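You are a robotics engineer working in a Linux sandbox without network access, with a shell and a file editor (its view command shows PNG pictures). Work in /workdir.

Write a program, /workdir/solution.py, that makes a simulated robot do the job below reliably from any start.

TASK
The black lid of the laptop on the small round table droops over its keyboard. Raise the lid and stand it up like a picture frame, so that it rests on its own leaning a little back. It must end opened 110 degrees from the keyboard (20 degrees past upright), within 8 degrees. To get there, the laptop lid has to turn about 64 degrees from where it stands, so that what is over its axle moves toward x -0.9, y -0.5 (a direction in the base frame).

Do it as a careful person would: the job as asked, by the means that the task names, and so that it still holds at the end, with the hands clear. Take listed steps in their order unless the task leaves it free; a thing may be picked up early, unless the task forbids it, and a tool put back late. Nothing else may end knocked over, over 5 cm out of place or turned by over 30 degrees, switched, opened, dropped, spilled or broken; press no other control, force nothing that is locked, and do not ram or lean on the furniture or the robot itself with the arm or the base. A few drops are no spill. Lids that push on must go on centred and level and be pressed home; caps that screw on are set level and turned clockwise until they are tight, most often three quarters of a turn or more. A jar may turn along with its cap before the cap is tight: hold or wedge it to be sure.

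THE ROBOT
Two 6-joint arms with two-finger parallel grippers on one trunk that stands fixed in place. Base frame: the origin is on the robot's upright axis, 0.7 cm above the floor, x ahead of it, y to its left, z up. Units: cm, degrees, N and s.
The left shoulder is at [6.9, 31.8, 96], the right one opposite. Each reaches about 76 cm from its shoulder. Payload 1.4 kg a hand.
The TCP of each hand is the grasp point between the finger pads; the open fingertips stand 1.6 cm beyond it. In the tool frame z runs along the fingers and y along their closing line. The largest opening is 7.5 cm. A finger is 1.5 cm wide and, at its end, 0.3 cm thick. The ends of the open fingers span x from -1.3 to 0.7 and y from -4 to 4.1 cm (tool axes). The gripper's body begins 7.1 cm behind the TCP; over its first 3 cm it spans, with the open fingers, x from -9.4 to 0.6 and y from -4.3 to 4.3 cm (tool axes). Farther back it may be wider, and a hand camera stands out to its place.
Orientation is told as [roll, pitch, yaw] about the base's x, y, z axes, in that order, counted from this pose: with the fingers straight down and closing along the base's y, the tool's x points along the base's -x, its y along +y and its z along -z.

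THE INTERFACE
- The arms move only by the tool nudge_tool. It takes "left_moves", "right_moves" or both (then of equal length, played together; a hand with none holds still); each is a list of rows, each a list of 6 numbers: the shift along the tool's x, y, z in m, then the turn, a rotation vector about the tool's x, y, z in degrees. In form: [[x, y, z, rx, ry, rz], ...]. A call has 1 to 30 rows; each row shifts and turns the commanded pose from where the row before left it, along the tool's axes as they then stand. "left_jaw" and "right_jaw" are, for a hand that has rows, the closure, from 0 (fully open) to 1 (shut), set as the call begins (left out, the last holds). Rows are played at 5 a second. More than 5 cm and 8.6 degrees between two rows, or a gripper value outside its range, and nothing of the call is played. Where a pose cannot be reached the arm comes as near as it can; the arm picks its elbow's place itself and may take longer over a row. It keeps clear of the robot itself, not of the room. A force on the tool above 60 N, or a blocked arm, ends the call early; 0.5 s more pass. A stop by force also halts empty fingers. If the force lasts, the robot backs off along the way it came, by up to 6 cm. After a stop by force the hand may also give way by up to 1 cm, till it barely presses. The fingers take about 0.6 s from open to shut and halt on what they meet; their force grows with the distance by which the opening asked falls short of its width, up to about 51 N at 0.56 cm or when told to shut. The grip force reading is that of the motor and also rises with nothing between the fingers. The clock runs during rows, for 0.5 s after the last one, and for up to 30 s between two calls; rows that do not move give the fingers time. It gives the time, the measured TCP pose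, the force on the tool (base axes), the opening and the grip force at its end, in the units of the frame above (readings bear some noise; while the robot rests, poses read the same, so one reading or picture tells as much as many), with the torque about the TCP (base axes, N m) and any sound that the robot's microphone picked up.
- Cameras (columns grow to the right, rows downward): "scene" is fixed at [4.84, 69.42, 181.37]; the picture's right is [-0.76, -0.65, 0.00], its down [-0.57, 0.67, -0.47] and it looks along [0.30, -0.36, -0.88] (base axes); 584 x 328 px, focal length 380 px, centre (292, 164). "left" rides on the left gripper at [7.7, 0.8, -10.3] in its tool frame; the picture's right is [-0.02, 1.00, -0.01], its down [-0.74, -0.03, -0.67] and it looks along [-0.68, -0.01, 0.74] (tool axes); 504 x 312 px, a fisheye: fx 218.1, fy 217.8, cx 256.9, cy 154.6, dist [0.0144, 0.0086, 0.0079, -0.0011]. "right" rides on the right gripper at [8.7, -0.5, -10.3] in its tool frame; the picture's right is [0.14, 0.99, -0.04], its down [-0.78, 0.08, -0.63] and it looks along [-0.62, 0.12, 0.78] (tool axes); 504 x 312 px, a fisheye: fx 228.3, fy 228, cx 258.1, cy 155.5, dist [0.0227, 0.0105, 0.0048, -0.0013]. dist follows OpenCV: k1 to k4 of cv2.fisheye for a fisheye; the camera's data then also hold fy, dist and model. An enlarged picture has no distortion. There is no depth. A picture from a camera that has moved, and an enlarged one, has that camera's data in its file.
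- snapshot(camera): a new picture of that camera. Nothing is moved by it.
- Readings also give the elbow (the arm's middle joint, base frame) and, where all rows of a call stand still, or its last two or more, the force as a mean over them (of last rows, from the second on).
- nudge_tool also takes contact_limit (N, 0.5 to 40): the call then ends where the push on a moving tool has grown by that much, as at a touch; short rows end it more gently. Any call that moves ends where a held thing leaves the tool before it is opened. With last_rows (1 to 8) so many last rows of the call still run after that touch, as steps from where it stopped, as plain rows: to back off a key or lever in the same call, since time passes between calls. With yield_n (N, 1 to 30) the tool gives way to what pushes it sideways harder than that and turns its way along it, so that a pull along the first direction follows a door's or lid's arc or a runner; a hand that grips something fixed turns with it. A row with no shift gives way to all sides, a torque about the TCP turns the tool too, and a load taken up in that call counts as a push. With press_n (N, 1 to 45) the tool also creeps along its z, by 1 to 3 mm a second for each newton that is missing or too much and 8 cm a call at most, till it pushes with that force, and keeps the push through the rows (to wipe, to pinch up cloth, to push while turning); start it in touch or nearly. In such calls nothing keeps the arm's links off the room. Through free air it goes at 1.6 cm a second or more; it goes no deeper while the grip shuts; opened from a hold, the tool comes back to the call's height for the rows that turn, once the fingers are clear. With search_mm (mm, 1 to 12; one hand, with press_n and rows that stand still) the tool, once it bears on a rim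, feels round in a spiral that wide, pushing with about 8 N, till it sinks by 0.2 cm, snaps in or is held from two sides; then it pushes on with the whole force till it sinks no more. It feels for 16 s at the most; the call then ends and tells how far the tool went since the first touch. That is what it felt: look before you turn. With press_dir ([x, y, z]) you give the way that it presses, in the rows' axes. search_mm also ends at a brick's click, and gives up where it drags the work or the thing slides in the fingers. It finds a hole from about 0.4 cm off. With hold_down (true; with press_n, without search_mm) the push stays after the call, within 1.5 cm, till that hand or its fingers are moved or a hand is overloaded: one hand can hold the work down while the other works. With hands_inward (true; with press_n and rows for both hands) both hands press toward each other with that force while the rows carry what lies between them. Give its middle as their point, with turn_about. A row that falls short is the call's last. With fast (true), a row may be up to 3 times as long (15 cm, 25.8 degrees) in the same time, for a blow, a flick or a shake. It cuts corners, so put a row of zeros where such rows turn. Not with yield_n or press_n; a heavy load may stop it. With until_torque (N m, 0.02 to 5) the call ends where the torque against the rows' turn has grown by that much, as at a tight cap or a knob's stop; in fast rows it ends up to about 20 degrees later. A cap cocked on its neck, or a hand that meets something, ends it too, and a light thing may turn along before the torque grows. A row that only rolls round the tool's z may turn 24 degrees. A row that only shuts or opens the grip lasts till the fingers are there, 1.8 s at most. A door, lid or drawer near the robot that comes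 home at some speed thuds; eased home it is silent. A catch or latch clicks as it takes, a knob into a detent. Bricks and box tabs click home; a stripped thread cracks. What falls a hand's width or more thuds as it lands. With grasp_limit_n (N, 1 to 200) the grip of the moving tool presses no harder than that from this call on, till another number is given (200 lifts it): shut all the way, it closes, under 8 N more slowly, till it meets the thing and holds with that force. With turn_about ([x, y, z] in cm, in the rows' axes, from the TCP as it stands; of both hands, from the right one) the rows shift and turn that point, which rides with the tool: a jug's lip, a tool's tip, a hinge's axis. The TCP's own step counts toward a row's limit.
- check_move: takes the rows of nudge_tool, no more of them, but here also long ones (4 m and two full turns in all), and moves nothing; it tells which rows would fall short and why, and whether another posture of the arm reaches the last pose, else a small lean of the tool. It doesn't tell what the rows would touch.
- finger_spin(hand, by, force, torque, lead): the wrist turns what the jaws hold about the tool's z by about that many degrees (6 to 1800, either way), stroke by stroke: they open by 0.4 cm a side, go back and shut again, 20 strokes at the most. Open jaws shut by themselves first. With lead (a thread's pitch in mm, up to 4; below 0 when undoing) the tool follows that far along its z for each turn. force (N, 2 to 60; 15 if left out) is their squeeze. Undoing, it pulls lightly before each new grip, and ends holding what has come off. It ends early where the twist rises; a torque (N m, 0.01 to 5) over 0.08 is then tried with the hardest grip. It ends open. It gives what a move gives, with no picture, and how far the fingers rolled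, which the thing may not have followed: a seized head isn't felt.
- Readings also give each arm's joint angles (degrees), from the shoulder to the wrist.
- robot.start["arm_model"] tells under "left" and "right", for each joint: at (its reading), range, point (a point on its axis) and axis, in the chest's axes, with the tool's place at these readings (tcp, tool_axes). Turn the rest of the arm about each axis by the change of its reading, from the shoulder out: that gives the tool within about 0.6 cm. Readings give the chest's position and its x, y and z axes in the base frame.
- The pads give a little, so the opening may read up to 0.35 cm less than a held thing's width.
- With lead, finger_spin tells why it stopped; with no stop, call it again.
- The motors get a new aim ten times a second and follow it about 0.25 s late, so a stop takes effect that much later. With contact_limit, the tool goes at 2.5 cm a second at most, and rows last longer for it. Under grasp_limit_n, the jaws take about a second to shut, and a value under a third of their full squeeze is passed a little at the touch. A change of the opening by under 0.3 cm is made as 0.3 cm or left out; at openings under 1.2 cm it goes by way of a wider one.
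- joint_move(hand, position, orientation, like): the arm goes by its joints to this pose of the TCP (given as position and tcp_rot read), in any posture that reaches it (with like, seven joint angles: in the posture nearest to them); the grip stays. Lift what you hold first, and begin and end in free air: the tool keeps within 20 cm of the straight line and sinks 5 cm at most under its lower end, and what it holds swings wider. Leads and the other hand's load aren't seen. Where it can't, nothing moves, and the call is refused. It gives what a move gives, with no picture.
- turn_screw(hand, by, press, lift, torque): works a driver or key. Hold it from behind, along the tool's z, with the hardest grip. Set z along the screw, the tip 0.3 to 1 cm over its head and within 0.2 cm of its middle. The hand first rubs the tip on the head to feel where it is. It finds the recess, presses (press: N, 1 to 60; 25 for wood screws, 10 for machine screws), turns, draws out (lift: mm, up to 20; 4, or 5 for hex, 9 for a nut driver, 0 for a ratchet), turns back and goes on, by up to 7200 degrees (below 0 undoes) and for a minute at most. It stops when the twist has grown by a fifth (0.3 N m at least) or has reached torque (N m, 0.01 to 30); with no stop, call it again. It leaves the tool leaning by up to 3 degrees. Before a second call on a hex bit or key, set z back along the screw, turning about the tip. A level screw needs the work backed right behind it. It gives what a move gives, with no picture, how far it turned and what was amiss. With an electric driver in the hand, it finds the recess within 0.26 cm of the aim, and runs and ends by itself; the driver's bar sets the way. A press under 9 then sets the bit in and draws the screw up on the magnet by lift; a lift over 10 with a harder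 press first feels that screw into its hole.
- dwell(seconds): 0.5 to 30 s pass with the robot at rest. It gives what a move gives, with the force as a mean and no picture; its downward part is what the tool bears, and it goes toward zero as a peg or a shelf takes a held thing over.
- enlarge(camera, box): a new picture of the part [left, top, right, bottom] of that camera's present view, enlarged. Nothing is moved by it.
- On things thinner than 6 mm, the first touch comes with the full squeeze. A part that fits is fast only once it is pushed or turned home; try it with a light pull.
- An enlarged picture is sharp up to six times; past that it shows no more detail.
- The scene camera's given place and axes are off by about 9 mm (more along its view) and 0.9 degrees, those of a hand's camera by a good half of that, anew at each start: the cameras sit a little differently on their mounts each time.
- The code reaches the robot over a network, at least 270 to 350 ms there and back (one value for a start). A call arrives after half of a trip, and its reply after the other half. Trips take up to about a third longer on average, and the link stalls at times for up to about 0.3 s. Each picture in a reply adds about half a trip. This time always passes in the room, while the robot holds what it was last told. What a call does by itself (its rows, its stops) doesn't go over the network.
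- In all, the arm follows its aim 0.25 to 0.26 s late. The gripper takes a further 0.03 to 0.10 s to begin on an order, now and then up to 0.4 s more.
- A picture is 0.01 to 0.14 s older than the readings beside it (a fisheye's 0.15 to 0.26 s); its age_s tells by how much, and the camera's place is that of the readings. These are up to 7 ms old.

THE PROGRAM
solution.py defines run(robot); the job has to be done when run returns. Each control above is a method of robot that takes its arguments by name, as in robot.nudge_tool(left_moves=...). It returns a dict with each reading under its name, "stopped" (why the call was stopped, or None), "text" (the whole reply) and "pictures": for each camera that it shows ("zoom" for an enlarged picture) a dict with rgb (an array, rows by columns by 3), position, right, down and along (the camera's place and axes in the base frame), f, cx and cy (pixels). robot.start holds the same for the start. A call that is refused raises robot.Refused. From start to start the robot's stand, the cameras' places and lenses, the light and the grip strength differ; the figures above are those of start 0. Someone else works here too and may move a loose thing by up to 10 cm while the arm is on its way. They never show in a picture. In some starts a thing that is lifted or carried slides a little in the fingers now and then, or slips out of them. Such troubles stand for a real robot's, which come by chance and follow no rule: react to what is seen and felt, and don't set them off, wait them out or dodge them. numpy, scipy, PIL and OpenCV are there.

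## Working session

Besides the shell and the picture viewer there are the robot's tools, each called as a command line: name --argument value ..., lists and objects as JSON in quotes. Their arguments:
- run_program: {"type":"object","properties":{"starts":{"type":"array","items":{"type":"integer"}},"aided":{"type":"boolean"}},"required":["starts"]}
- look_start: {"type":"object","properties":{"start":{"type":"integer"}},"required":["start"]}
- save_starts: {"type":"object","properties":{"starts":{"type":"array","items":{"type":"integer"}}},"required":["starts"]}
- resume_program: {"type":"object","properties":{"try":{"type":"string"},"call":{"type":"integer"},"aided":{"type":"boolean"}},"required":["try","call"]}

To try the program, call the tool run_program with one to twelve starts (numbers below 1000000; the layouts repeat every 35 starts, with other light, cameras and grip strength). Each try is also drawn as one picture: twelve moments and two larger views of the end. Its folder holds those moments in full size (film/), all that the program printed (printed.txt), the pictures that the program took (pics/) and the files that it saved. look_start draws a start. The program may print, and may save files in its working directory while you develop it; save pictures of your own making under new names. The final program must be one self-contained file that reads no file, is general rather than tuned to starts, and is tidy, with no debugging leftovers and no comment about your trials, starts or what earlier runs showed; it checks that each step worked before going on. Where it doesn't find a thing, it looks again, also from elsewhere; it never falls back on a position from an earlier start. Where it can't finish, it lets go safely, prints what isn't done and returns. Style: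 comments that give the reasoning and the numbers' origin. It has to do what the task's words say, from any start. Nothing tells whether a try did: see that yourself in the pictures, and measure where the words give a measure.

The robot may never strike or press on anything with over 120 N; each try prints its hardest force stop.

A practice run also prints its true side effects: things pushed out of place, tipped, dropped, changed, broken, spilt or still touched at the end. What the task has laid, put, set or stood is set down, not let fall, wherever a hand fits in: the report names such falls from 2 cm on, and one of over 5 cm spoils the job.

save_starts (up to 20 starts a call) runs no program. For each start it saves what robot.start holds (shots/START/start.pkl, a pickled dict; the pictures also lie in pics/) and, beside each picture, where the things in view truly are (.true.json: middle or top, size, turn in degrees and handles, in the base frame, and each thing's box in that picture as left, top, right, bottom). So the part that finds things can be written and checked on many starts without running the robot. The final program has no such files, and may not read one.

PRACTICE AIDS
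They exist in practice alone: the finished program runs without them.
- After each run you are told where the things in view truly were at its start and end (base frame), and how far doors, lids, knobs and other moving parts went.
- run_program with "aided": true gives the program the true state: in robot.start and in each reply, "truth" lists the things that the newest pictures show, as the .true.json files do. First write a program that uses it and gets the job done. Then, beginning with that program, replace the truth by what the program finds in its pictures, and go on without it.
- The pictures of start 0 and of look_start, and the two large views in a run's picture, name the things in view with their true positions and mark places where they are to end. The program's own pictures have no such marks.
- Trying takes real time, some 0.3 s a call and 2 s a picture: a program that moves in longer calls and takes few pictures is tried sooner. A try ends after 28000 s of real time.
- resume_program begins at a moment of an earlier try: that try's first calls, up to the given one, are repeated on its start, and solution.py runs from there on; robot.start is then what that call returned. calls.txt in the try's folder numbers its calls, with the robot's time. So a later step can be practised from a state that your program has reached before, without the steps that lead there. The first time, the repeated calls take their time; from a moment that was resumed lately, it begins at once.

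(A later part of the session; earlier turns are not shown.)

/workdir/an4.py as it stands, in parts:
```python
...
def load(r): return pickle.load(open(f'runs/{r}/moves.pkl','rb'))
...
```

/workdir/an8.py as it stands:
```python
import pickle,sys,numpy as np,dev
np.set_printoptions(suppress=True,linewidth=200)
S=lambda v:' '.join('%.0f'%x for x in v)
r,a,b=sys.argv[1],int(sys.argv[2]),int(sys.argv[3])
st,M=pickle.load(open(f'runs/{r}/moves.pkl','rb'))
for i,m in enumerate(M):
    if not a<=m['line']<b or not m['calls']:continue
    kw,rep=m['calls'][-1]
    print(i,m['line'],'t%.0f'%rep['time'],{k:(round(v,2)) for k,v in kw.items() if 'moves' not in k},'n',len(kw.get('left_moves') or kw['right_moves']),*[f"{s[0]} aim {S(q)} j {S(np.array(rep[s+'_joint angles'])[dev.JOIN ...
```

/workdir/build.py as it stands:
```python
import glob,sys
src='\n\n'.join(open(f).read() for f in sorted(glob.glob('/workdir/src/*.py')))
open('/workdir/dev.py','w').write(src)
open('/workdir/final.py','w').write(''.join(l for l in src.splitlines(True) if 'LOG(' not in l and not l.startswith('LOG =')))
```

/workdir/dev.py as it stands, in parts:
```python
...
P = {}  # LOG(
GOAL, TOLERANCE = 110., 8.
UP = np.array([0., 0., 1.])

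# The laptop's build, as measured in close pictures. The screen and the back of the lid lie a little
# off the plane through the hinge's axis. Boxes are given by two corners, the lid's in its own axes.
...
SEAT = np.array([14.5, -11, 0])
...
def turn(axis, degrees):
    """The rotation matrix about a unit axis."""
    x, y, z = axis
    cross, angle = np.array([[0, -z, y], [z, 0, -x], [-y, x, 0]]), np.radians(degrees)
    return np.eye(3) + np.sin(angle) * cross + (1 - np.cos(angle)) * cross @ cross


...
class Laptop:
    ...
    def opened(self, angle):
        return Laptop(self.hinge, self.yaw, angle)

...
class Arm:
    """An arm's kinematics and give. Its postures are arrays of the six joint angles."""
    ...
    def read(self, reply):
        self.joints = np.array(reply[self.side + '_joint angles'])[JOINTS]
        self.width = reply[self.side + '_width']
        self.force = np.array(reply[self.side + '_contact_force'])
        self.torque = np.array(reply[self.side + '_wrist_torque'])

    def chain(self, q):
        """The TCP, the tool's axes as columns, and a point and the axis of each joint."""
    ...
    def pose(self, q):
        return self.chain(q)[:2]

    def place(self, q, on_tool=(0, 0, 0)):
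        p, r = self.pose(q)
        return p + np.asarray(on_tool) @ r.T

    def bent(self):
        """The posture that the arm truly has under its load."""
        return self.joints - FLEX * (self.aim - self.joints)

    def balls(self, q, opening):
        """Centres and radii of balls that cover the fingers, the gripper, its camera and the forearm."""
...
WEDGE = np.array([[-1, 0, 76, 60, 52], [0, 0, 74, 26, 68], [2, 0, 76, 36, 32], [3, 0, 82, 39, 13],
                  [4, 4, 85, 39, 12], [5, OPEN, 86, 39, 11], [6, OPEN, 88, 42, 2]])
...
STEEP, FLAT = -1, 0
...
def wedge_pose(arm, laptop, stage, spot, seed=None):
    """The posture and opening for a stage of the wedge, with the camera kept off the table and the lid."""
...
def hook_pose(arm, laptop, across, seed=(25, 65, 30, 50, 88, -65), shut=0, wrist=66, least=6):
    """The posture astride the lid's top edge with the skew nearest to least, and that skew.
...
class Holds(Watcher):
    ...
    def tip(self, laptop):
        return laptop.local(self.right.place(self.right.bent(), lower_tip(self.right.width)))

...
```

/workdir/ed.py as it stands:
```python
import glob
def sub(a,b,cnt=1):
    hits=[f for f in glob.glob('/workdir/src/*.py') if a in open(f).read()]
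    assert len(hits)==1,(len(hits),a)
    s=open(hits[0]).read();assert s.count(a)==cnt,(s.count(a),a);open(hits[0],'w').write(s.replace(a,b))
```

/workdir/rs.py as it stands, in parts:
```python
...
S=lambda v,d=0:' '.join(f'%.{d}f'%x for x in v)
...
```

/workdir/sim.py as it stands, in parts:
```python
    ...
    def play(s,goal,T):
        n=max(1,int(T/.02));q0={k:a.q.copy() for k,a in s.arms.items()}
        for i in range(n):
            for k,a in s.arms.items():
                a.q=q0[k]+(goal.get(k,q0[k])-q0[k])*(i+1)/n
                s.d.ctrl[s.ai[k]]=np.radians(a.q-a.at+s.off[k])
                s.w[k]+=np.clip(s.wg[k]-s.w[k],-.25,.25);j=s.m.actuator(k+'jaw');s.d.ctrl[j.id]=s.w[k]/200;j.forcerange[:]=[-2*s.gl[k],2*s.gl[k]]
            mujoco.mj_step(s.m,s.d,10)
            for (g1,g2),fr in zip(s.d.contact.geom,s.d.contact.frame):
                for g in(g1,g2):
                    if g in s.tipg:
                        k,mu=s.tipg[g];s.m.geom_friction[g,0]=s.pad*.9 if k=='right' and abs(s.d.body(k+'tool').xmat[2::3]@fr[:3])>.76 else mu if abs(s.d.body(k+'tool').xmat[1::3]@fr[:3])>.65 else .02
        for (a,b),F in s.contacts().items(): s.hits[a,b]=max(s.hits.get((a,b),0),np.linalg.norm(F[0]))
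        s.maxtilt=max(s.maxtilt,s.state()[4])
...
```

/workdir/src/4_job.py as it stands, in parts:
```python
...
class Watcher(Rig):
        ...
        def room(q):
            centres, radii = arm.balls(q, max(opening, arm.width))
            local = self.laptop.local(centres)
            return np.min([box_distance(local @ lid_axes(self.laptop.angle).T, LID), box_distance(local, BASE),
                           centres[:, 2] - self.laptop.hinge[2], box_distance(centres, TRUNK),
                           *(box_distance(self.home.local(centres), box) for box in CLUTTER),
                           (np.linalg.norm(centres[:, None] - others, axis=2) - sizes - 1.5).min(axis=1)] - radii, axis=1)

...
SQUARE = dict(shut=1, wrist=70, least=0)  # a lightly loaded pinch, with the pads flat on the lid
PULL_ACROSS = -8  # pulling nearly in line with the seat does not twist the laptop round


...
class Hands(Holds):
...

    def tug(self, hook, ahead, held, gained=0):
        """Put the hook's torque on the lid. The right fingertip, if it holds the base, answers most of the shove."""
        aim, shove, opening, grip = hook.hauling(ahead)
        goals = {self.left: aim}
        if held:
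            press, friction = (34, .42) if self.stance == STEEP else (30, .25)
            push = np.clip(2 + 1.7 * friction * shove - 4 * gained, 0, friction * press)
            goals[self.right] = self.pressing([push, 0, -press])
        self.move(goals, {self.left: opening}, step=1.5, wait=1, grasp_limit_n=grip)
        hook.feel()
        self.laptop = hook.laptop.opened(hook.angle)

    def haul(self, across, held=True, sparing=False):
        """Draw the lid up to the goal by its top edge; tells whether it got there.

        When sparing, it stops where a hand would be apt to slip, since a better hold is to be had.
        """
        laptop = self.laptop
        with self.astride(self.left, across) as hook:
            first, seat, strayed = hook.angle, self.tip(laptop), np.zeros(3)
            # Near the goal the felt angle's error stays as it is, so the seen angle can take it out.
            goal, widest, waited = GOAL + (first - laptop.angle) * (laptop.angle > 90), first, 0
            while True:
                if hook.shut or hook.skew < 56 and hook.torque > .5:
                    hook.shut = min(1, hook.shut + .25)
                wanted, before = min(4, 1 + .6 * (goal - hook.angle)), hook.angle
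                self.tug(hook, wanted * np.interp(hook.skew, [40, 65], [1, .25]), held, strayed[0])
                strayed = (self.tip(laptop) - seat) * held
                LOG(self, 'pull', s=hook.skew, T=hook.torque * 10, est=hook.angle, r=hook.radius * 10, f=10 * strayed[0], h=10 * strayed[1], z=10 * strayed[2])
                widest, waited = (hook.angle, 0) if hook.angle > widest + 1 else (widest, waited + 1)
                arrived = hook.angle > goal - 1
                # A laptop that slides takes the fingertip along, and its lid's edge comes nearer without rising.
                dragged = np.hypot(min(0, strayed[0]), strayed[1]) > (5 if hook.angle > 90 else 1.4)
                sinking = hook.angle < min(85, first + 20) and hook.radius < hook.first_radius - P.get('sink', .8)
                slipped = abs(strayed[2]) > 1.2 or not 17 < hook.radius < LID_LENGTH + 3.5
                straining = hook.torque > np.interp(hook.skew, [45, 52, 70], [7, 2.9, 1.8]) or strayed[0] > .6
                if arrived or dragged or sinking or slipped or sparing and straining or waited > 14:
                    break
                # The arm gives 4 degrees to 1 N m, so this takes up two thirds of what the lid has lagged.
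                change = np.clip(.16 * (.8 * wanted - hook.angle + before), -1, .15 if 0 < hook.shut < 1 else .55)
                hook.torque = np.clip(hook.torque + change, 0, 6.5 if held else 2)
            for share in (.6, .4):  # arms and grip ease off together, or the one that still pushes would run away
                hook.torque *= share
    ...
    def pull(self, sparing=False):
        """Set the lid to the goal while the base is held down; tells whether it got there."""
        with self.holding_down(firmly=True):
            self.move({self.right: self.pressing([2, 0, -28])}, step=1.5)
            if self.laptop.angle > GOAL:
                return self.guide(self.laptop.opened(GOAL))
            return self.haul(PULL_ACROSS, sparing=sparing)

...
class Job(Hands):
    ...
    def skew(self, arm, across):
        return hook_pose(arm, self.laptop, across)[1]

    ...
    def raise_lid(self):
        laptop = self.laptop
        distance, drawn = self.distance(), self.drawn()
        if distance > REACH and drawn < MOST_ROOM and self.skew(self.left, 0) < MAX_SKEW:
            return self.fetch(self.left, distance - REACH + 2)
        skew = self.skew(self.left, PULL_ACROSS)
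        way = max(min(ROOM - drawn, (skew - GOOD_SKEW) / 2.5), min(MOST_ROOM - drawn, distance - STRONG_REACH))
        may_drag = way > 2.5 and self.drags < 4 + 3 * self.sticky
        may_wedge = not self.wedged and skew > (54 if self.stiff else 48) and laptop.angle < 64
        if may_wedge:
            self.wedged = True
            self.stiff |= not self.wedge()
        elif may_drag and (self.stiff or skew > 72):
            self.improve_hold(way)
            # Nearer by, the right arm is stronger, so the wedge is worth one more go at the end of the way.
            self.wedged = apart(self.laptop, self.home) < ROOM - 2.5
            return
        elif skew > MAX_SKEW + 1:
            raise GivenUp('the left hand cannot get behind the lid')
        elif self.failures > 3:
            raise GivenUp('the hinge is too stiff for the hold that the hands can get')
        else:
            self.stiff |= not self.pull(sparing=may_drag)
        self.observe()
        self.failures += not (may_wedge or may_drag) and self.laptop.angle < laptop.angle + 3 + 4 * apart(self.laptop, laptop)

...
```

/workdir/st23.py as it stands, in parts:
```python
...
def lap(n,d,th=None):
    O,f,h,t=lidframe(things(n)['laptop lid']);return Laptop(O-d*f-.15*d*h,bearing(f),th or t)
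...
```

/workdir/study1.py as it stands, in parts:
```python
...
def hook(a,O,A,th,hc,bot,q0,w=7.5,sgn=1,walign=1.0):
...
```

View /workdir/runs/045_start58/film.png

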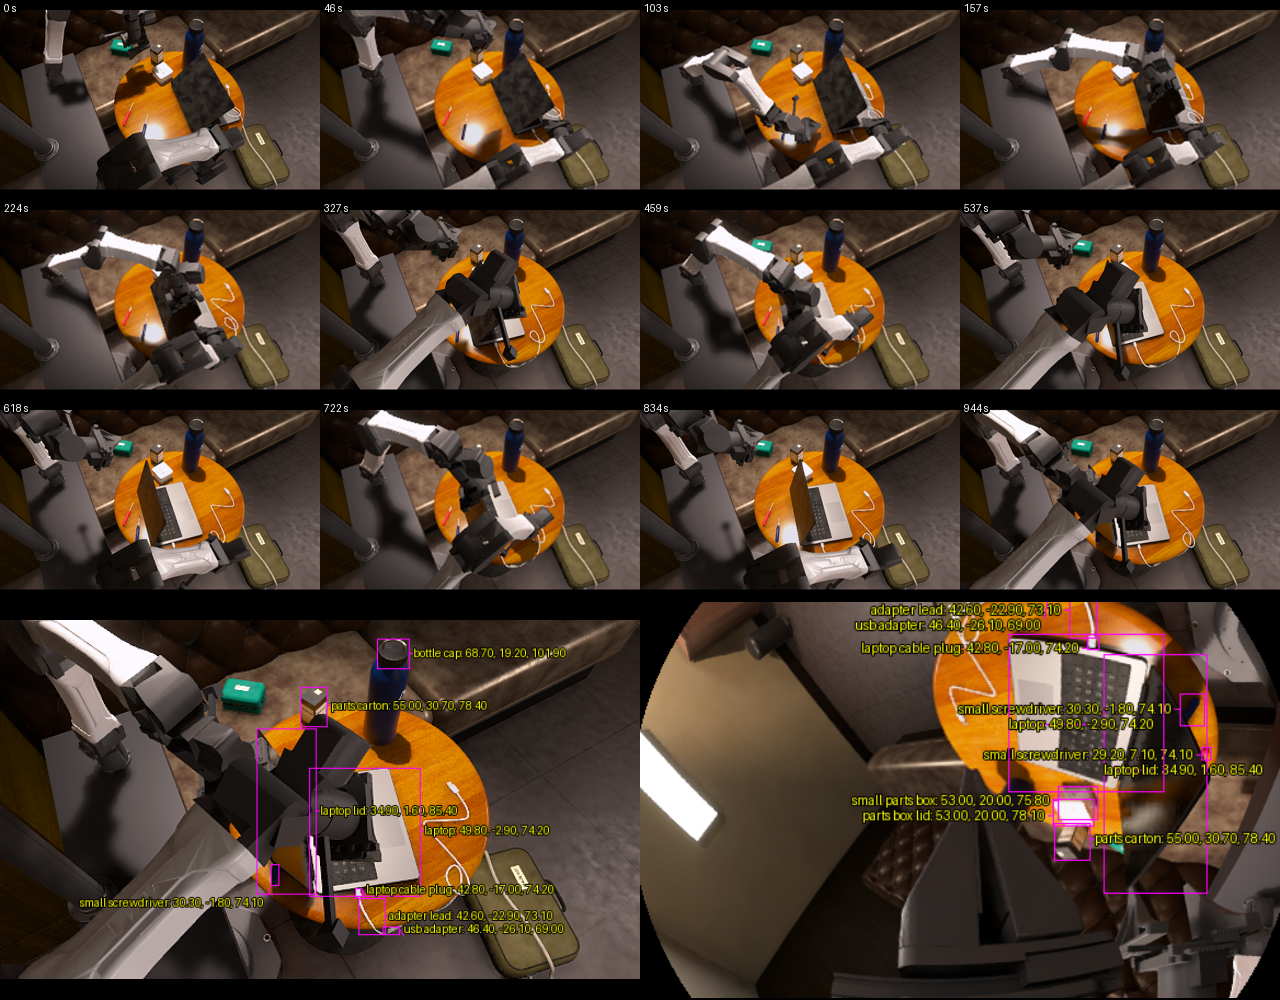

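```bash
cd /workdir && grep -n -v "^wedge\|^drag\|^guide" runs/045_start58/log.txt | cut -c1-100 | awk -F: '$1>=51 && $1<=93'; python - <<'E'
from rs import *
from dev import *
for r,I in(('045_start58',(128,133,138,142,175,180)),('045_start45',(125,130,135)),('045_start57',(125,130,135))):
    st,M=pickle.load(open(f'runs/{r}/moves.pkl','rb'));R=Arm(st,'right')
    for i in I:
        R.read(M[i]['calls'][-1][1]);x=R.pose(R.bent())[1];print(r,i,'pitch %.0f ytilt %.0f xtilt %.0f'%(-np.degrees(np.arcsin(x[2,2])),np.degrees(np.arcsin(x[2,1])),-np.degrees(np.arcsin(x[2,0]))),S(R.force))
E
grep "^pull" runs/045_start45/log.txt | cut -c1-100 | sed -n 6,16p
```

```text
51:sight 57(-12 0)-2 err [ 0.7 -0.  -1.  -0.8  0.5] shares [0.36 0.74 0.78]
52:sight 57(-12 0)-2 err [ 0.8 -0.  -1.  -0.5  0.6] shares [0.9  0.79]
53:seated st -1 f 165 h -116 z 9 w0.0 0.0 F [ 1. -2.  2.] [ 2. -0. 14.]
54:straddled skew 46 est 56 r 216 w7.5 0.0 F [ 5. -2.  1.] [-3. -1. 28.]
55:pull s 44 T 0 est 56 r 216 f -1 h -1 z -1 w7.5 0.0 F [ 6. -2.  1.] [-7. -1. 34.]
56:pull s 43 T 5 est 57 r 217 f -2 h -1 z -1 w7.5 0.0 F [ 4. -0.  0.] [-8.  1. 34.]
57:pull s 44 T 9 est 58 r 219 f -2 h -1 z -1 w6.7 0.0 F [ 6.  1. -0.] [-8.  1. 34.]
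58:pull s 44 T 10 est 58 r 220 f -1 h -1 z -0 w6.2 0.0 F [10.  0.  2.] [-11.   2.  34.]
59:pull s 44 T 12 est 61 r 223 f -2 h -1 z -1 w5.3 0.0 F [9. 1. 4.] [-8.  1. 34.]
60:pull s 42 T 13 est 61 r 224 f -1 h -1 z -0 w5.4 0.0 F [5. 5. 8.] [-10.  -0.  33.]
61:pull s 42 T 18 est 61 r 225 f -0 h -0 z 0 w5.4 0.0 F [13.  0. 10.] [-13.  -0.  34.]
62:pull s 43 T 23 est 62 r 226 f 24 h -2 z -1 w5.4 0.0 F [13.  1. 11.] [-10.   0.  32.]
63:pull s 43 T 27 est 63 r 224 f 37 h -3 z -2 w5.2 0.0 F [14.  1. 11.] [-1.  1. 30.]
64:pull s 41 T 29 est 67 r 218 f 21 h -2 z -1 w4.9 0.0 F [15. -2. 11.] [ 0. -1. 34.]
65:pull s 37 T 28 est 68 r 216 f 20 h -3 z -1 w4.9 0.0 F [13. -2.  5.] [ 1. -1. 33.]
66:pull s 37 T 32 est 69 r 218 f 19 h -4 z -1 w4.9 0.0 F [16. -4.  5.] [-5.  0. 32.]
67:pull s 37 T 36 est 70 r 219 f 17 h -4 z -1 w4.7 0.0 F [15. -1.  5.] [-6. -1. 32.]
68:pull s 36 T 40 est 70 r 219 f 17 h -4 z -1 w4.7 0.0 F [18. -3.  7.] [-8.  0. 34.]
69:pull s 36 T 44 est 70 r 220 f 17 h -4 z -1 w4.6 0.0 F [14.  1.  6.] [-6.  1. 33.]
70:pull s 35 T 49 est 70 r 221 f 17 h -4 z -1 w4.6 0.0 F [17. -1.  8.] [-10.   0.  34.]
71:pull s 35 T 54 est 71 r 221 f 17 h -3 z -1 w4.6 0.0 F [21. -2.  9.] [-9.  1. 34.]
72:off  w7.5 0.0 F [ 2. -4. -0.] [4. 0. 3.]
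73:sight 62(-17 -1)-5 err [ 0.7  0.  -1.  -0.6  0.5] shares [0.39 0.75 0.87]
74:sight 62(-17 -1)-5 err [ 0.8  0.1 -1.  -0.4  0.6] shares [0.92 0.86]
75:seated st -1 f 174 h -118 z 8 w0.0 0.0 F [ 2. -2.  1.] [-6. -2. 16.]
76:straddled skew 35 est 58 r 195 w7.5 0.0 F [ 8. -8.  1.] [-6. -0. 30.]
77:pull s 36 T 0 est 58 r 202 f 0 h 0 z 1 w7.5 0.0 F [-3.  2. -3.] [-6. -0. 35.]
78:pull s 36 T 4 est 59 r 200 f -1 h -1 z -0 w7.5 0.0 F [-1.  2. -1.] [-6. -0. 35.]
79:pull s 36 T 8 est 59 r 200 f 1 h 1 z 1 w6.4 0.0 F [ 1.  2. -2.] [-9.  1. 36.]
80:pull s 36 T 10 est 59 r 200 f -1 h -0 z 0 w5.6 0.0 F [10. -6.  2.] [-8.  1. 35.]
81:pull s 37 T 11 est 63 r 199 f 1 h 1 z 1 w4.6 0.0 F [6. 1. 4.] [-10.   1.  35.]
82:pull s 34 T 10 est 63 r 199 f -0 h -0 z 0 w4.8 0.0 F [3. 2. 4.] [-7.  0. 34.]
83:pull s 34 T 15 est 63 r 200 f 1 h 1 z 1 w4.8 0.0 F [5. 0. 5.] [-12.  -1.  35.]
84:pull s 35 T 21 est 63 r 200 f -0 h 0 z 1 w4.9 0.0 F [12. -7.  7.] [-8.  0. 34.]
85:pull s 36 T 26 est 64 r 200 f 12 h 1 z 1 w4.9 0.0 F [16. -6.  9.] [-13.   1.  35.]
86:pull s 36 T 29 est 65 r 200 f 26 h -1 z -0 w4.9 0.0 F [10. -2.  6.] [-6. -0. 33.]
87:pull s 35 T 33 est 66 r 200 f 25 h -0 z -0 w4.9 0.0 F [16. -5.  9.] [-4. -1. 32.]
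88:pull s 35 T 37 est 67 r 200 f 26 h -0 z 0 w4.8 0.0 F [15. -4.  8.] [-2. -1. 32.]
89:pull s 34 T 40 est 70 r 199 f 25 h 0 z 0 w4.4 0.0 F [18. -6.  8.] [-4. -1. 32.]
90:pull s 32 T 41 est 70 r 197 f 25 h -0 z 0 w4.3 0.0 F [13. -2.  8.] [-3. -0. 32.]
91:pull s 31 T 45 est 71 r 197 f 26 h -0 z 0 w4.0 0.0 F [17. -5.  8.] [-5.  1. 32.]
92:off  w7.5 0.0 F [ 8. -7.  5.] [-0. -0.  3.]
93:sight 73(-18 0)-4 err [ 0.7 -0.2 -1.  -0.6  0.3] shares [0.29 0.67 0.8 ]
045_start58 128 pitch 61 ytilt 24 xtilt 16 -8 1 34
045_start58 133 pitch 59 ytilt 20 xtilt 22 -10 0 32
045_start58 138 pitch 61 ytilt 20 xtilt 19 -6 -1 32
045_start58 142 pitch 61 ytilt 20 xtilt 20 -9 1 34
045_start58 175 pitch 60 ytilt 18 xtilt 23 -6 -0 33
045_start58 180 pitch 60 ytilt 18 xtilt 23 -5 1 32
045_start45 125 pitch 58 ytilt 24 xtilt 20 -4 0 33
045_start45 130 pitch 58 ytilt 23 xtilt 20 -5 1 34
045_start45 135 pitch 58 ytilt 23 xtilt 21 -6 1 34
045_start57 125 pitch 61 ytilt 23 xtilt 16 -10 0 34
045_start57 130 pitch 61 ytilt 23 xtilt 16 -11 2 35
045_start57 135 pitch 61 ytilt 23 xtilt 17 -16 3 34
pull s 45 T 14 est 62 r 227 f -3 h -1 z -1 w5.4 0.0 F [8. 0. 8.] [-7.  1. 34.]
pull s 44 T 19 est 62 r 227 f -4 h -1 z -1 w5.4 0.0 F [4. 4. 3.] [-7.  1. 34.]
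pull s 44 T 23 est 62 r 225 f -4 h -0 z -1 w5.4 0.0 F [12. -1.  6.] [-5.  1. 34.]
pull s 45 T 28 est 63 r 225 f -3 h 0 z 0 w5.5 0.0 F [15. -2.  6.] [-10.   1.  36.]
pull s 45 T 32 est 63 r 224 f -3 h 1 z 1 w5.5 0.0 F [17. -3.  7.] [-9.  0. 34.]
pull s 45 T 36 est 64 r 224 f -3 h -1 z -1 w5.5 0.0 F [19. -3.  6.] [-5.  2. 33.]
pull s 44 T 41 est 66 r 225 f -4 h 0 z -1 w5.0 0.0 F [19. -3.  8.] [-7.  2. 35.]
pull s 42 T 43 est 68 r 224 f -3 h 0 z -1 w4.8 0.0 F [13.  3.  6.] [-6.  1. 34.]
pull s 40 T 45 est 70 r 224 f -3 h -1 z -1 w4.3 0.0 F [16. -1.  9.] [-7.  1. 33.]
pull s 37 T 45 est 73 r 224 f -3 h 0 z -1 w4.1 0.0 F [14.  1.  8.] [-8.  1. 33.]
pull s 35 T 47 est 75 r 225 f -3 h -1 z -2 w3.8 0.0 F [14. -1.  7.] [-6.  1. 34.]
```

```bash
cd /workdir && python - <<'E'
from ed import sub
sub('''        points = self.chain(q)[2]
''','''        points, axes = self.chain(q)[2:]
''')
sub('''        links = np.vstack([np.linspace(points[2], points[3], 5), (points[3] + points[4]) / 2])
        return np.vstack([self.place(q, hand[:, :3]), links]), np.r_[hand[:, 3], [4] * len(links)]
''','''        crook = points[3] + .97 * turn(axes[2], 14) @ (points[2] - points[3])  # 6 cm off the elbow's axis
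        links = np.vstack([np.linspace(crook, points[3], 5), (points[3] + points[4]) / 2])
        return np.vstack([self.place(q, hand[:, :3]), links]), np.r_[hand[:, 3], 6, 6, 5, 4, 4, 4]
''')
E
python build.py; cat > st25.py <<'E'
from st23 import *
import dev
def clr(ql,w,qr):
    a,ra=Lf.balls(ql,w);b,rb=R.balls(qr,0);return (np.linalg.norm(a[:,None]-b,axis=2)-ra[:,None]-rb).min()
for n,d in [(22,12),(31,12),(21,0),(23,12),(23,17),(10,12),(5,12),(33,12)]:
    L=lap(n,d,60);seat=SEAT+[2.5*(d>8),-.5,0];out=[]
    H={a:[hook_pose(Lf,L.opened(th),a)[0] for th in(58,70,82,95,110)] for a in(-8,-5,-2)}
    for row in([74,26,68],[76,60,52],[85,55,60]):
        dev.WEDGE[0,2:]=row;q=wedge_pose(R,L,-1,seat)[0]
        out.append(', '.join(S([clr(x,6,q) for x in H[a]]) for a in(H if row[1]>30 else[-8])))
    print(n,d,' | '.join(out))
E
python st25.py
```

```text
22 12 10 8 8 9 12 | 3 3 4 6 10, 6 5 6 8 12, 8 8 8 10 13 | 5 4 4 6 11, 7 6 7 8 13, 9 9 9 10 14
31 12 10 9 8 9 12 | 3 3 4 5 9, 6 5 6 7 10, 8 8 8 9 12 | 5 4 4 5 9, 7 6 7 8 11, 9 9 9 10 13
21 0 11 11 8 7 7 | 5 4 3 2 2, 7 6 5 5 5, 9 9 8 7 8 | 7 5 4 3 3, 8 8 7 6 6, 11 10 9 8 9
23 12 10 8 7 8 11 | 2 2 2 3 8, 5 4 5 6 9, 7 7 7 8 11 | 4 3 3 4 7, 6 5 5 6 9, 9 8 8 9 12
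23 17 9 8 7 9 13 | 2 2 4 6 10, 4 5 6 7 12, 7 7 8 9 14 | 3 3 4 7 11, 6 6 7 8 13, 8 8 9 10 15
10 12 10 9 8 7 9 | 3 3 2 2 4, 5 5 5 5 7, 7 8 8 8 9 | 5 4 4 3 5, 7 7 6 6 8, 9 9 9 9 10
5 12 10 9 8 9 12 | 2 2 3 4 8, 5 5 5 6 10, 7 8 8 9 12 | 3 3 4 5 8, 6 6 7 7 10, 9 9 9 10 13
33 12 11 10 8 8 10 | 3 3 3 3 5, 6 6 5 5 7, 8 8 8 8 10 | 5 4 4 4 5, 7 7 7 6 8, 10 10 9 9 11
```

```bash
cd /workdir && python - <<'E'
from ed import sub
sub('''            press, friction = (34, .42) if self.stance == STEEP else (30, .25)
            push = np.clip(2 + 1.7 * friction * shove - 4 * gained, 0, friction * press)
''','''            # The push keeps within the least friction that the fingertip may have, till it is dragged back.
            press, friction = (P.get('pr', 36), P.get('fr', .27)) if self.stance == STEEP else (30, P.get('ff', .2))
            push = np.clip(2 + .5 * shove, 0, friction * press) + np.clip(P.get('fb', 8) * dragged, 0, .25 * press)
''')
sub("held, gained=0):","held, dragged=0):")
sub("held, strayed[0])","held, -strayed[0])")
sub("PULL_ACROSS = -8  # pulling nearly in line with the seat does not twist the laptop round\n",
"""# Pulling nearly in line with the seat does not twist the laptop. A steep right hand needs more room.
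PULL_ACROSS = {FLAT: -8, STEEP: -4.5}
""")
sub("self.haul(PULL_ACROSS, sparing","self.haul(PULL_ACROSS[self.stance], sparing")
sub("self.skew(self.left, PULL_ACROSS)","self.skew(self.left, PULL_ACROSS[FLAT])")
sub('''            first, seat, strayed = hook.angle, self.tip(laptop), np.zeros(3)
''','''            first, highest, seat, strayed = hook.angle, hook.radius, self.tip(laptop), np.zeros(3)
''')
sub('''                arrived = hook.angle > goal - 1
''','''                arrived, highest = hook.angle > goal - 1, max(highest, hook.radius)
''')
sub("hook.radius < hook.first_radius - P.get('sink', .8)","hook.radius < highest - P.get('sink', .8)")
sub("slipped = abs(strayed[2]) > 1.2 or not","slipped = strayed[0] > 3 or abs(strayed[2]) > 1.2 or not")
t=open('sim.py').read().replace("s.pad*.9 if k","s.pad*.75 if k");open('sim.py','w').write(t)
E
python build.py; python bench.py "[dict(b=1)]" "[i for i in range(180) if i%3==1 and case(i)['mut']<.3]"
```

```text
25 12 th0 55 t3.0 p0.35 m0.20 55(-0 -0)-0 tilt 0 
1 12 th0 64 t4.7 p0.52 m0.18 65(3 2)13 tilt 0 
43 12 th0 55 t4.3 p0.67 m0.15 56(2 -0)3 tilt 0 
127 12 th0 57 t4.5 p0.52 m0.23 58(-1 0)5 tilt 0 
103 17 th0 57 t4.4 p0.82 m0.19 89(-1 0)4 tilt 0 
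178 17 th0 55 t4.1 p0.50 m0.15 57(-2 1)7 tilt 0 
{'b': 1} 26  soooxoosoooooooooopooxooooooooos 
```

run_program --starts '[45,57,58]' --aided true

```text
start 45: the program ran to its end; ended at 379 s after 217 calls; force stops 0; side effects: none; picture: runs/046_start45/film.png
truly, at the start (base frame, cm): laptop lid middle [63.5, 1.9, 84.4], turned to 51.0 degrees (shut 0.0, open 130.0); parts carton middle [53.9, 34.1, 78.6], turned 126.0 degrees; parts box lid middle [56.4, 24.5, 78.6], turned 101.0 degrees; small parts box middle [56.4, 24.5, 76.3], turned 101.0 degrees; small screwdriver middle [31.6, 15.4, 74.5], turned -86.0 degrees; adapter lead middle [65.2, -19.7, 74.2]; small screwdriver middle [38.2, 3.6, 74.5], turned 146.0 degrees; water bottle middle [72.3, 26.3, 87.5], turned 123.0 degrees; bottle cap middle [72.3, 26.3, 102.3], turned 123.0 degrees; laptop middle [68.3, 1.4, 74.6], turned 174.0 degrees
truly, at the end (base frame, cm): laptop lid middle [50.2, 2.6, 86.0], turned to 105.6 degrees (shut 0.0, open 130.0); bottle cap middle [72.3, 26.3, 102.3], turned 123.0 degrees; laptop cable plug middle [60.8, -14.2, 74.7], turned 173.0 degrees; adapter lead middle [61.1, -20.4, 74.2]; parts box lid middle [56.4, 24.5, 78.6], turned 101.0 degrees; water bottle middle [72.3, 26.3, 87.5], turned 123.0 degrees; laptop power key middle [58.6, 14.0, 75.5], slid to -0.0 (shut 0.0, open 0.1)
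truly, parts that move: laptop lid turns from 0 (shut) to 130 (open) degrees: 51 at the start, 50.6 to 105.9 on the way, 105.6 at the end; laptop power key slides from 0 (shut) to 1 (open) mm: -0 at the start, -0 to -0 on the way, -0 at the end
Done: the lid stands at 106 degrees.
T34 51(0 0)0|W 51(0 0)0|58(1 0)-3|D+0 58(-7 0)1|D-4 58(-12 0)1|P 58(-12 0)1|106(-13 0)3|G 106(-13 0)3|106(-3 -1)-1| err 0.2 0.6 0.2 0.4 0.4 sh 0.58 cpu 53

start 57: the program ran to its end; ended at 382 s after 214 calls; force stops 0; side effects: none; picture: runs/046_start57/film.png
truly, at the start (base frame, cm): laptop lid middle [57.5, -10.7, 85.1], turned to 62.4 degrees (shut 0.0, open 130.0); laptop cable plug middle [56.9, -26.7, 74.3], turned 163.0 degrees; adapter lead middle [56.8, -32.8, 73.8]; parts carton middle [61.2, 22.1, 78.3], turned 72.0 degrees; small screwdriver middle [29.2, -14.1, 74.1], turned 64.0 degrees; parts box lid middle [56.0, 12.2, 78.1], turned 98.0 degrees; small parts box middle [56.0, 12.2, 75.9], turned 98.0 degrees; usb adapter middle [61.0, -36.2, 70.6], turned 6.0 degrees; small screwdriver middle [32.2, 7.3, 74.1], turned -48.0 degrees; laptop middle [63.9, -12.7, 74.2], turned 163.0 degrees; usb cable middle [71.4, -24.0, 73.8]; water bottle middle [72.0, 7.0, 87.1], turned 27.0 degrees; bottle cap middle [72.0, 7.0, 101.9], turned 27.0 degrees
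truly, at the end (base frame, cm): laptop lid middle [46.4, -7.7, 85.5], turned to 107.0 degrees (shut 0.0, open 130.0); bottle cap middle [72.1, 7.0, 101.9], turned 27.0 degrees; adapter lead middle [53.3, -32.4, 73.9]; laptop cable plug middle [54.1, -26.2, 74.3], turned 164.0 degrees; parts box lid middle [56.0, 12.2, 78.1], turned 98.0 degrees; water bottle middle [72.1, 7.0, 87.1], turned 27.0 degrees; laptop power key middle [56.8, 2.0, 75.1], slid to -0.0 (shut 0.0, open 0.1)
truly, parts that move: laptop lid turns from 0 (shut) to 130 (open) degrees: 62.4 at the start, 61.5 to 107.2 on the way, 107 at the end; laptop power key slides from 0 (shut) to 1 (open) mm: -0 at the start, -0 to -0 on the way, -0 at the end
Done: the lid stands at 107 degrees.
T30 62(0 0)0|W 62(0 0)0|D+0 62(-8 0)2|D-4 62(-12 -1)3|P 62(-12 -1)3|107(-14 0)12|G 107(-14 0)12|107(-3 0)1| err 0.3 0.6 0.2 0.8 0.8 sh 0.62 cpu 55

start 58: the program ran to its end; ended at 486 s after 266 calls; force stops 1, the hardest at 102 N; side effects: none; picture: runs/046_start58/film.png
truly, at the start (base frame, cm): laptop lid middle [60.1, -1.8, 83.6], turned to 48.0 degrees (shut 0.0, open 130.0); parts carton middle [55.0, 30.7, 78.4], turned 114.0 degrees; parts box lid middle [53.0, 20.0, 78.1], turned 101.0 degrees; small parts box middle [53.0, 20.0, 75.8], turned 101.0 degrees; adapter lead middle [60.9, -23.4, 73.7]; laptop cable plug middle [59.9, -17.4, 74.2], turned 173.0 degrees; small screwdriver middle [33.5, -2.2, 74.1], turned 146.0 degrees; small screwdriver middle [29.2, 7.1, 74.1], turned -43.0 degrees; water bottle middle [68.7, 19.2, 87.0], turned 142.0 degrees; bottle cap middle [68.7, 19.2, 101.9], turned 142.0 degrees; laptop middle [64.4, -2.3, 74.2], turned 173.0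 degrees; usb cable middle [72.3, -11.6, 74.0]
truly, at the end (base frame, cm): laptop lid middle [45.3, 0.3, 85.4], turned to 108.4 degrees (shut 0.0, open 130.0); bottle cap middle [68.7, 19.2, 101.9], turned 142.0 degrees; adapter lead middle [54.9, -23.6, 73.9]; laptop cable plug middle [55.3, -17.3, 74.2], turned 170.0 degrees; parts box lid middle [53.0, 20.0, 78.1], turned 101.0 degrees; water bottle middle [68.7, 19.2, 87.0], turned 142.0 degrees; usb adapter middle [57.5, -28.1, 70.2], turned -1.0 degrees
truly, parts that move: laptop lid turns from 0 (shut) to 130 (open) degrees: 48 at the start, 47.7 to 108.6 on the way, 108.4 at the end; laptop power key slides from 0 (shut) to 1 (open) mm: -0 at the start, -0 to -0 on the way, -0 at the end
A step was halted: stopped in row 7 (right hand): the force on the tool passed its limit at 102 N (the readings are from after the stop); the commanded pose is now the measured one
Done: the lid stands at 109 degrees.
T29 48(0 0)0|W 48(0 0)0|57(0 0)-3|D-2 57(-9 0)0|D-4 56(-12 0)-1|P 56(-12 0)-1|59(-13 0)-1|P 59(-13 0)-1|109(-14 0)1|G 109(-14 0)1|109(-4 -1)-2|G 109(-4 -1)-2|108(-4 -1)-3| err 0.9 0.2 1.0 1.4 1.7 sh 0.62 cpu 72
```

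```bash
cd /workdir && python an8.py 046_start58 0 1000 | grep -B4 -A2 "force on" | cut -c1-220; grep -n -v "^wedge\|^drag" runs/046_start58/log.txt | cut -c1-100 | awk -F: '$1>=56 && $1<=72'; grep -n -A30 "^pinched" runs/046_start58/log.txt | cut -c1-100
```

```text
126 54 t280 {'grasp_limit_n': 200, 'left_jaw': 0.0} n 4 l aim 40 59 36 69 78 -58 j 40 60 35 64 79 -58 w7.49 r aim 10 83 55 46 82 -6 j 10 70 49 47 66 -1 w0.0 
127 55 t282 {'grasp_limit_n': 200, 'left_jaw': 0.0} n 3 l aim 41 59 37 71 77 -57 j 40 60 36 64 79 -58 w7.49 r aim 10 83 54 44 83 -6 j 10 70 50 46 66 -1 w0.0 
128 56 t283 {'grasp_limit_n': 200, 'left_jaw': 0.12} n 3 l aim 42 60 36 75 77 -57 j 40 60 35 64 80 -57 w6.7 r aim 10 83 54 42 83 -6 j 10 70 50 46 66 -1 w0.0 
129 57 t288 {'grasp_limit_n': 200, 'left_jaw': 0.25} n 12 l aim 42 60 37 78 77 -56 j 40 58 36 64 80 -57 w5.72 r aim 9 83 54 41 84 -6 j 10 71 48 49 65 -1 w0.0 
130 58 t291 {'grasp_limit_n': 200, 'left_jaw': 0.39} n 7 l aim 43 60 38 80 77 -55 j 40 57 36 63 81 -56 w4.54 r aim 8 81 52 29 88 -8 j 10 72 46 34 75 -4 w0.0 stopped in row 7 (right hand): the force on the tool passed 
131 58 t292 {'grasp_limit_n': 8} n 1 l aim 40 57 36 63 81 -56 j 40 58 35 63 81 -56 w4.54 
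132 58 t294 {'grasp_limit_n': 200, 'left_jaw': 0.0} n 5 l aim 40 58 32 66 81 -56 j 40 58 32 66 81 -56 w7.49 
56:pull s 42 T 5 est 57 r 218 f -1 h -2 z -1 w7.5 0.0 F [ 7. -2.  0.] [-0. -1. 37.]
57:pull s 42 T 9 est 58 r 221 f -1 h -2 z -1 w6.7 0.0 F [ 4.  3. -1.] [-7. -0. 37.]
58:pull s 42 T 11 est 60 r 226 f -11 h 1 z -1 w5.7 0.0 F [ 9. -1.  3.] [-7.  1. 35.]
59:off  w7.5 0.0 F [-1. -1. -2.] [-0. -0.  3.]
60:sight 59(-13 0)-1 err [ 0.9  0.1 -1.  -0.9  0.8] shares [0.33 0.78 0.8 ]
61:sight 59(-13 0)-1 err [ 0.9  0.2 -1.  -0.6  0.5] shares [0.85 0.81]
62:seated st -1 f 173 h -117 z 9 w0.0 0.0 F [ 2. -3.  3.] [ 1. -0. 15.]
63:straddled skew 42 est 58 r 211 w7.5 0.0 F [ 5. -1.  2.] [-4.  0. 29.]
64:pull s 39 T 0 est 58 r 211 f -0 h 0 z 1 w7.5 0.0 F [ 8. -5.  0.] [-6.  0. 36.]
65:pull s 39 T 5 est 59 r 212 f -1 h -0 z -0 w7.5 0.0 F [ 7. -0. -3.] [-4.  1. 37.]
66:pull s 39 T 9 est 59 r 215 f -2 h 0 z -1 w6.6 0.0 F [14. -7.  1.] [-6.  1. 37.]
67:pull s 39 T 11 est 60 r 218 f -2 h 1 z -0 w5.6 0.0 F [ 6.  1. -0.] [-7.  1. 35.]
68:pull s 39 T 12 est 63 r 219 f -2 h -0 z -1 w4.9 0.0 F [10. -0.  5.] [-12.   2.  36.]
69:pull s 37 T 13 est 63 r 220 f -1 h 1 z -0 w5.0 0.0 F [10. -1.  9.] [-11.   0.  35.]
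70:pull s 38 T 18 est 63 r 220 f -1 h -0 z -0 w5.1 0.0 F [16. -5. 10.] [-8.  2. 36.]
71:pull s 38 T 23 est 63 r 221 f 2 h 1 z 1 w5.1 0.0 F [15. -4. 11.] [-13.   1.  36.]
72:pull s 39 T 28 est 64 r 221 f 5 h 1 z -0 w5.1 0.0 F [18. -2. 10.] [-11.   1.  35.]
93:pinched  w0.5 0.0 F [-3.  3. -0.] [ 2. -0.  1.]
94-guide l0 -0 l1 -0 l2 -1 l3 -4 l4 3 l5 -0 lag 3 w0.5 0.0 F [-5.  3. -1.] [ 1. -0.  0.]
95-guide l0 -1 l1 -0 l2 -1 l3 -3 l4 3 l5 0 lag 2 w0.5 0.0 F [-8.  7. -3.] [1. 0. 1.]
96-guide l0 -1 l1 -0 l2 -1 l3 -3 l4 3 l5 0 lag 3 w0.5 0.0 F [-4.  3. -2.] [2. 0. 2.]
97-guide l0 -1 l1 -0 l2 -1 l3 -3 l4 2 l5 0 lag 2 w0.5 0.0 F [-7.  4. -3.] [2. 0. 1.]
98-guide l0 -1 l1 -0 l2 -1 l3 -3 l4 2 l5 0 lag 2 w0.5 0.0 F [-11.   9.  -4.] [1. 0. 0.]
99-guide l0 -1 l1 -0 l2 -2 l3 -3 l4 2 l5 1 lag 3 w0.5 0.0 F [-8.  5. -3.] [ 2. -0.  1.]
100-off  w7.5 0.0 F [ 0. -0. -2.] [ 2. -0.  2.]
101-sight 109(-4 -1)-2 err [ 0.7 -0.2 -1.  -0.9  0.7] shares [0.3  0.63 0.54]
102-sight 109(-4 -1)-2 err [ 0.7 -0.2 -1.  -1.   0.7] shares [0.27 0.63]
103-straddled skew 2 est 111 r 212 w7.5 0.0 F [ 5. -3.  1.] [-3. -0. -2.]
104:pinched  w0.5 0.0 F [-2.  2.  0.] [-3. -0. -2.]
105-guide l0 -1 l1 0 l2 -1 l3 -3 l4 3 l5 0 lag 1 w0.5 0.0 F [-6.  4. -1.] [-3. -0. -1.]
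106-off  w7.5 0.0 F [ 8. -7.  4.] [-2. -1. -3.]
107-sight 108(-4 -1)-3 err [ 0.7 -0.2 -1.  -0.6  0.7] shares [0.26 0.63 0.58]
```

```bash
cd /workdir && python - <<'E'
from ed import sub
sub("(P.get('pr', 36), P.get('fr', .27))","(P.get('pr', 34), P.get('fr', .26))")
sub("np.clip(P.get('fb', 8) * dragged, 0, .25 * press)","np.clip(P.get('fb', 6) * dragged, 0, 3)")
sub("hook.shut = min(1, hook.shut + .25)","hook.shut = min(1, hook.shut + P.get('ds', .25))")
sub("hook.skew < 56 and hook.torque > .5","hook.skew < P.get('sk', 56) and hook.torque > P.get('t0', .5)")
E
python build.py; python bench.py "[dict(),dict(ds=1),dict(ds=1,t0=.9)]" "[i for i in range(100) if i%3<2 or i<45]"
```

```text
{} 62 ssooooooossoosoooososssooooooooooo soooooooxooooosoooooooooooooooooo ooooxpsosooxxsx
{'ds': 1} 62 osooooooossoosooossosssoooooooooos soooooooxooooosoooooooooooooooooo ooooxpoosooxxsx
{'ds': 1, 't0': 0.9} 62 ssooooooossoosoooososssoooooooooos soooooooxooooosoooooooooooooooooo ooooxpoosooxxsx
```

```bash
cd /workdir && python bench.py "[dict(ds=1,b=1),dict(ds=1,ff=.27),dict(ds=1,sink=1.4)]" "range(0,100,3)" | grep -v "1[01].(-\?[0-4] "; python bench.py "[dict(ds=1,v=1)]" "[66]" | cut -c1-170
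```

```text
3 19 th0 47 t3.2 p0.40 m0.47 47(-2 0)-4 tilt 5 Rcam>table:6
27 0 th0 46 t2.7 p0.86 m0.18 47(-2 0)-0 tilt 0 
30 0 th0 46 t3.2 p0.78 m0.17 47(-2 0)3 tilt 0 
51 7 th0 46 t2.5 p0.78 m0.22 51(-1 0)2 tilt 0 
39 19 th0 47 t2.6 p0.67 m0.18 50(-2 0)1 tilt 0 
54 7 th0 46 t3.2 p0.40 m0.17 47(-2 0)2 tilt 0 
60 0 th0 46 t4.1 p0.82 m0.16 47(-3 0)2 tilt 0 
63 7 th0 46 t3.1 p0.46 m0.20 48(-2 0)0 tilt 0 
66 19 th0 47 t3.3 p0.61 m0.17 47(-2 0)-1 tilt 0 
99 19 th0 47 t4.0 p0.69 m0.31 48(-2 1)4 tilt 0 
{'ds': 1, 'b': 1} 24 osooooooossoosooossosssoooooooooos  
{'ds': 1, 'ff': 0.27} 24 osooooooossoosooossosssoooooooooos  
{'ds': 1, 'sink': 1.4} 29 osoooooooooooooooososssooooooooooo  
{'ds': 1, 'v': 1} 0 s  
seated st 0 f 150 h -125 z 3 w0.0| th 46.8 d(0.0 0.0) yaw 0.0 tilt 0.0 rf1>base [1 1 -13]
straddled skew 38 est 46 r 206 w7.5| th 46.8 d(-0.0 0.0) yaw -0.0 tilt 0.0 f0>lid [-2 0 0] rf1>base [1 1 -21]
pull s 35 T 0 est 48 r 218 f 0 h -0 z -0 w7.5| th 46.8 d(-0.0 0.0) yaw -0.0 tilt 0.0 f0>lid [-3 0 0] rf1>base [2 0 -21]
pull s 33 T 1 est 49 r 221 f 0 h -0 z -0 w7.5| th 46.8 d(-0.0 0.0) yaw -0.0 tilt 0.0 f0>lid [-5 0 1] rf1>base [2 0 -21]
pull s 35 T 5 est 50 r 219 f -2 h 1 z -0 w3.6| th 46.8 d(-0.5 0.0) yaw -0.3 tilt 0.0 f0>lid [-19 -0 -4] f1>lid [7 -0 -5] rf1>base [4 0 -23]
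pull s 33 T 8 est 50 r 219 f -0 h 0 z -0 w3.6| th 46.9 d(-0.6 0.0) yaw -0.4 tilt 0.0 f0>lid [-23 1 2] f1>lid [12 -0 -10] rf1>base [4 -1 -23]
pull s 33 T 13 est 51 r 218 f -0 h 0 z -0 w3.6| th 46.9 d(-0.7 0.0) yaw -0.4 tilt 0.0 f0>lid [-27 1 2] f1>lid [16 -0 -10] rf1>base [4 0 -22]
pull s 34 T 17 est 54 r 209 f -0 h 1 z -0 w3.3| th 47.0 d(-2.1 0.1) yaw -1.1 tilt 0.0 f0>lid [-28 1 3] f1>lid [16 -1 -10] rf1>base [4 0 -22]
ease est 54 w3.2| th 47.0 d(-2.1 0.1) yaw -1.1 tilt 0.0 f0>lid [-20 1 9] f1>lid [16 -0 -10] rf1>base [2 0 -22]
ease est 54 w3.3| th 47.0 d(-2.1 0.1) yaw -1.1 tilt 0.0 f0>lid [-10 1 4] f1>lid [7 -0 -4] rf1>base [2 0 -22]
off  w7.5| th 47.2 d(-2.3 0.2) yaw -0.6 tilt 0.0 rf1>base [2 0 -22]
```

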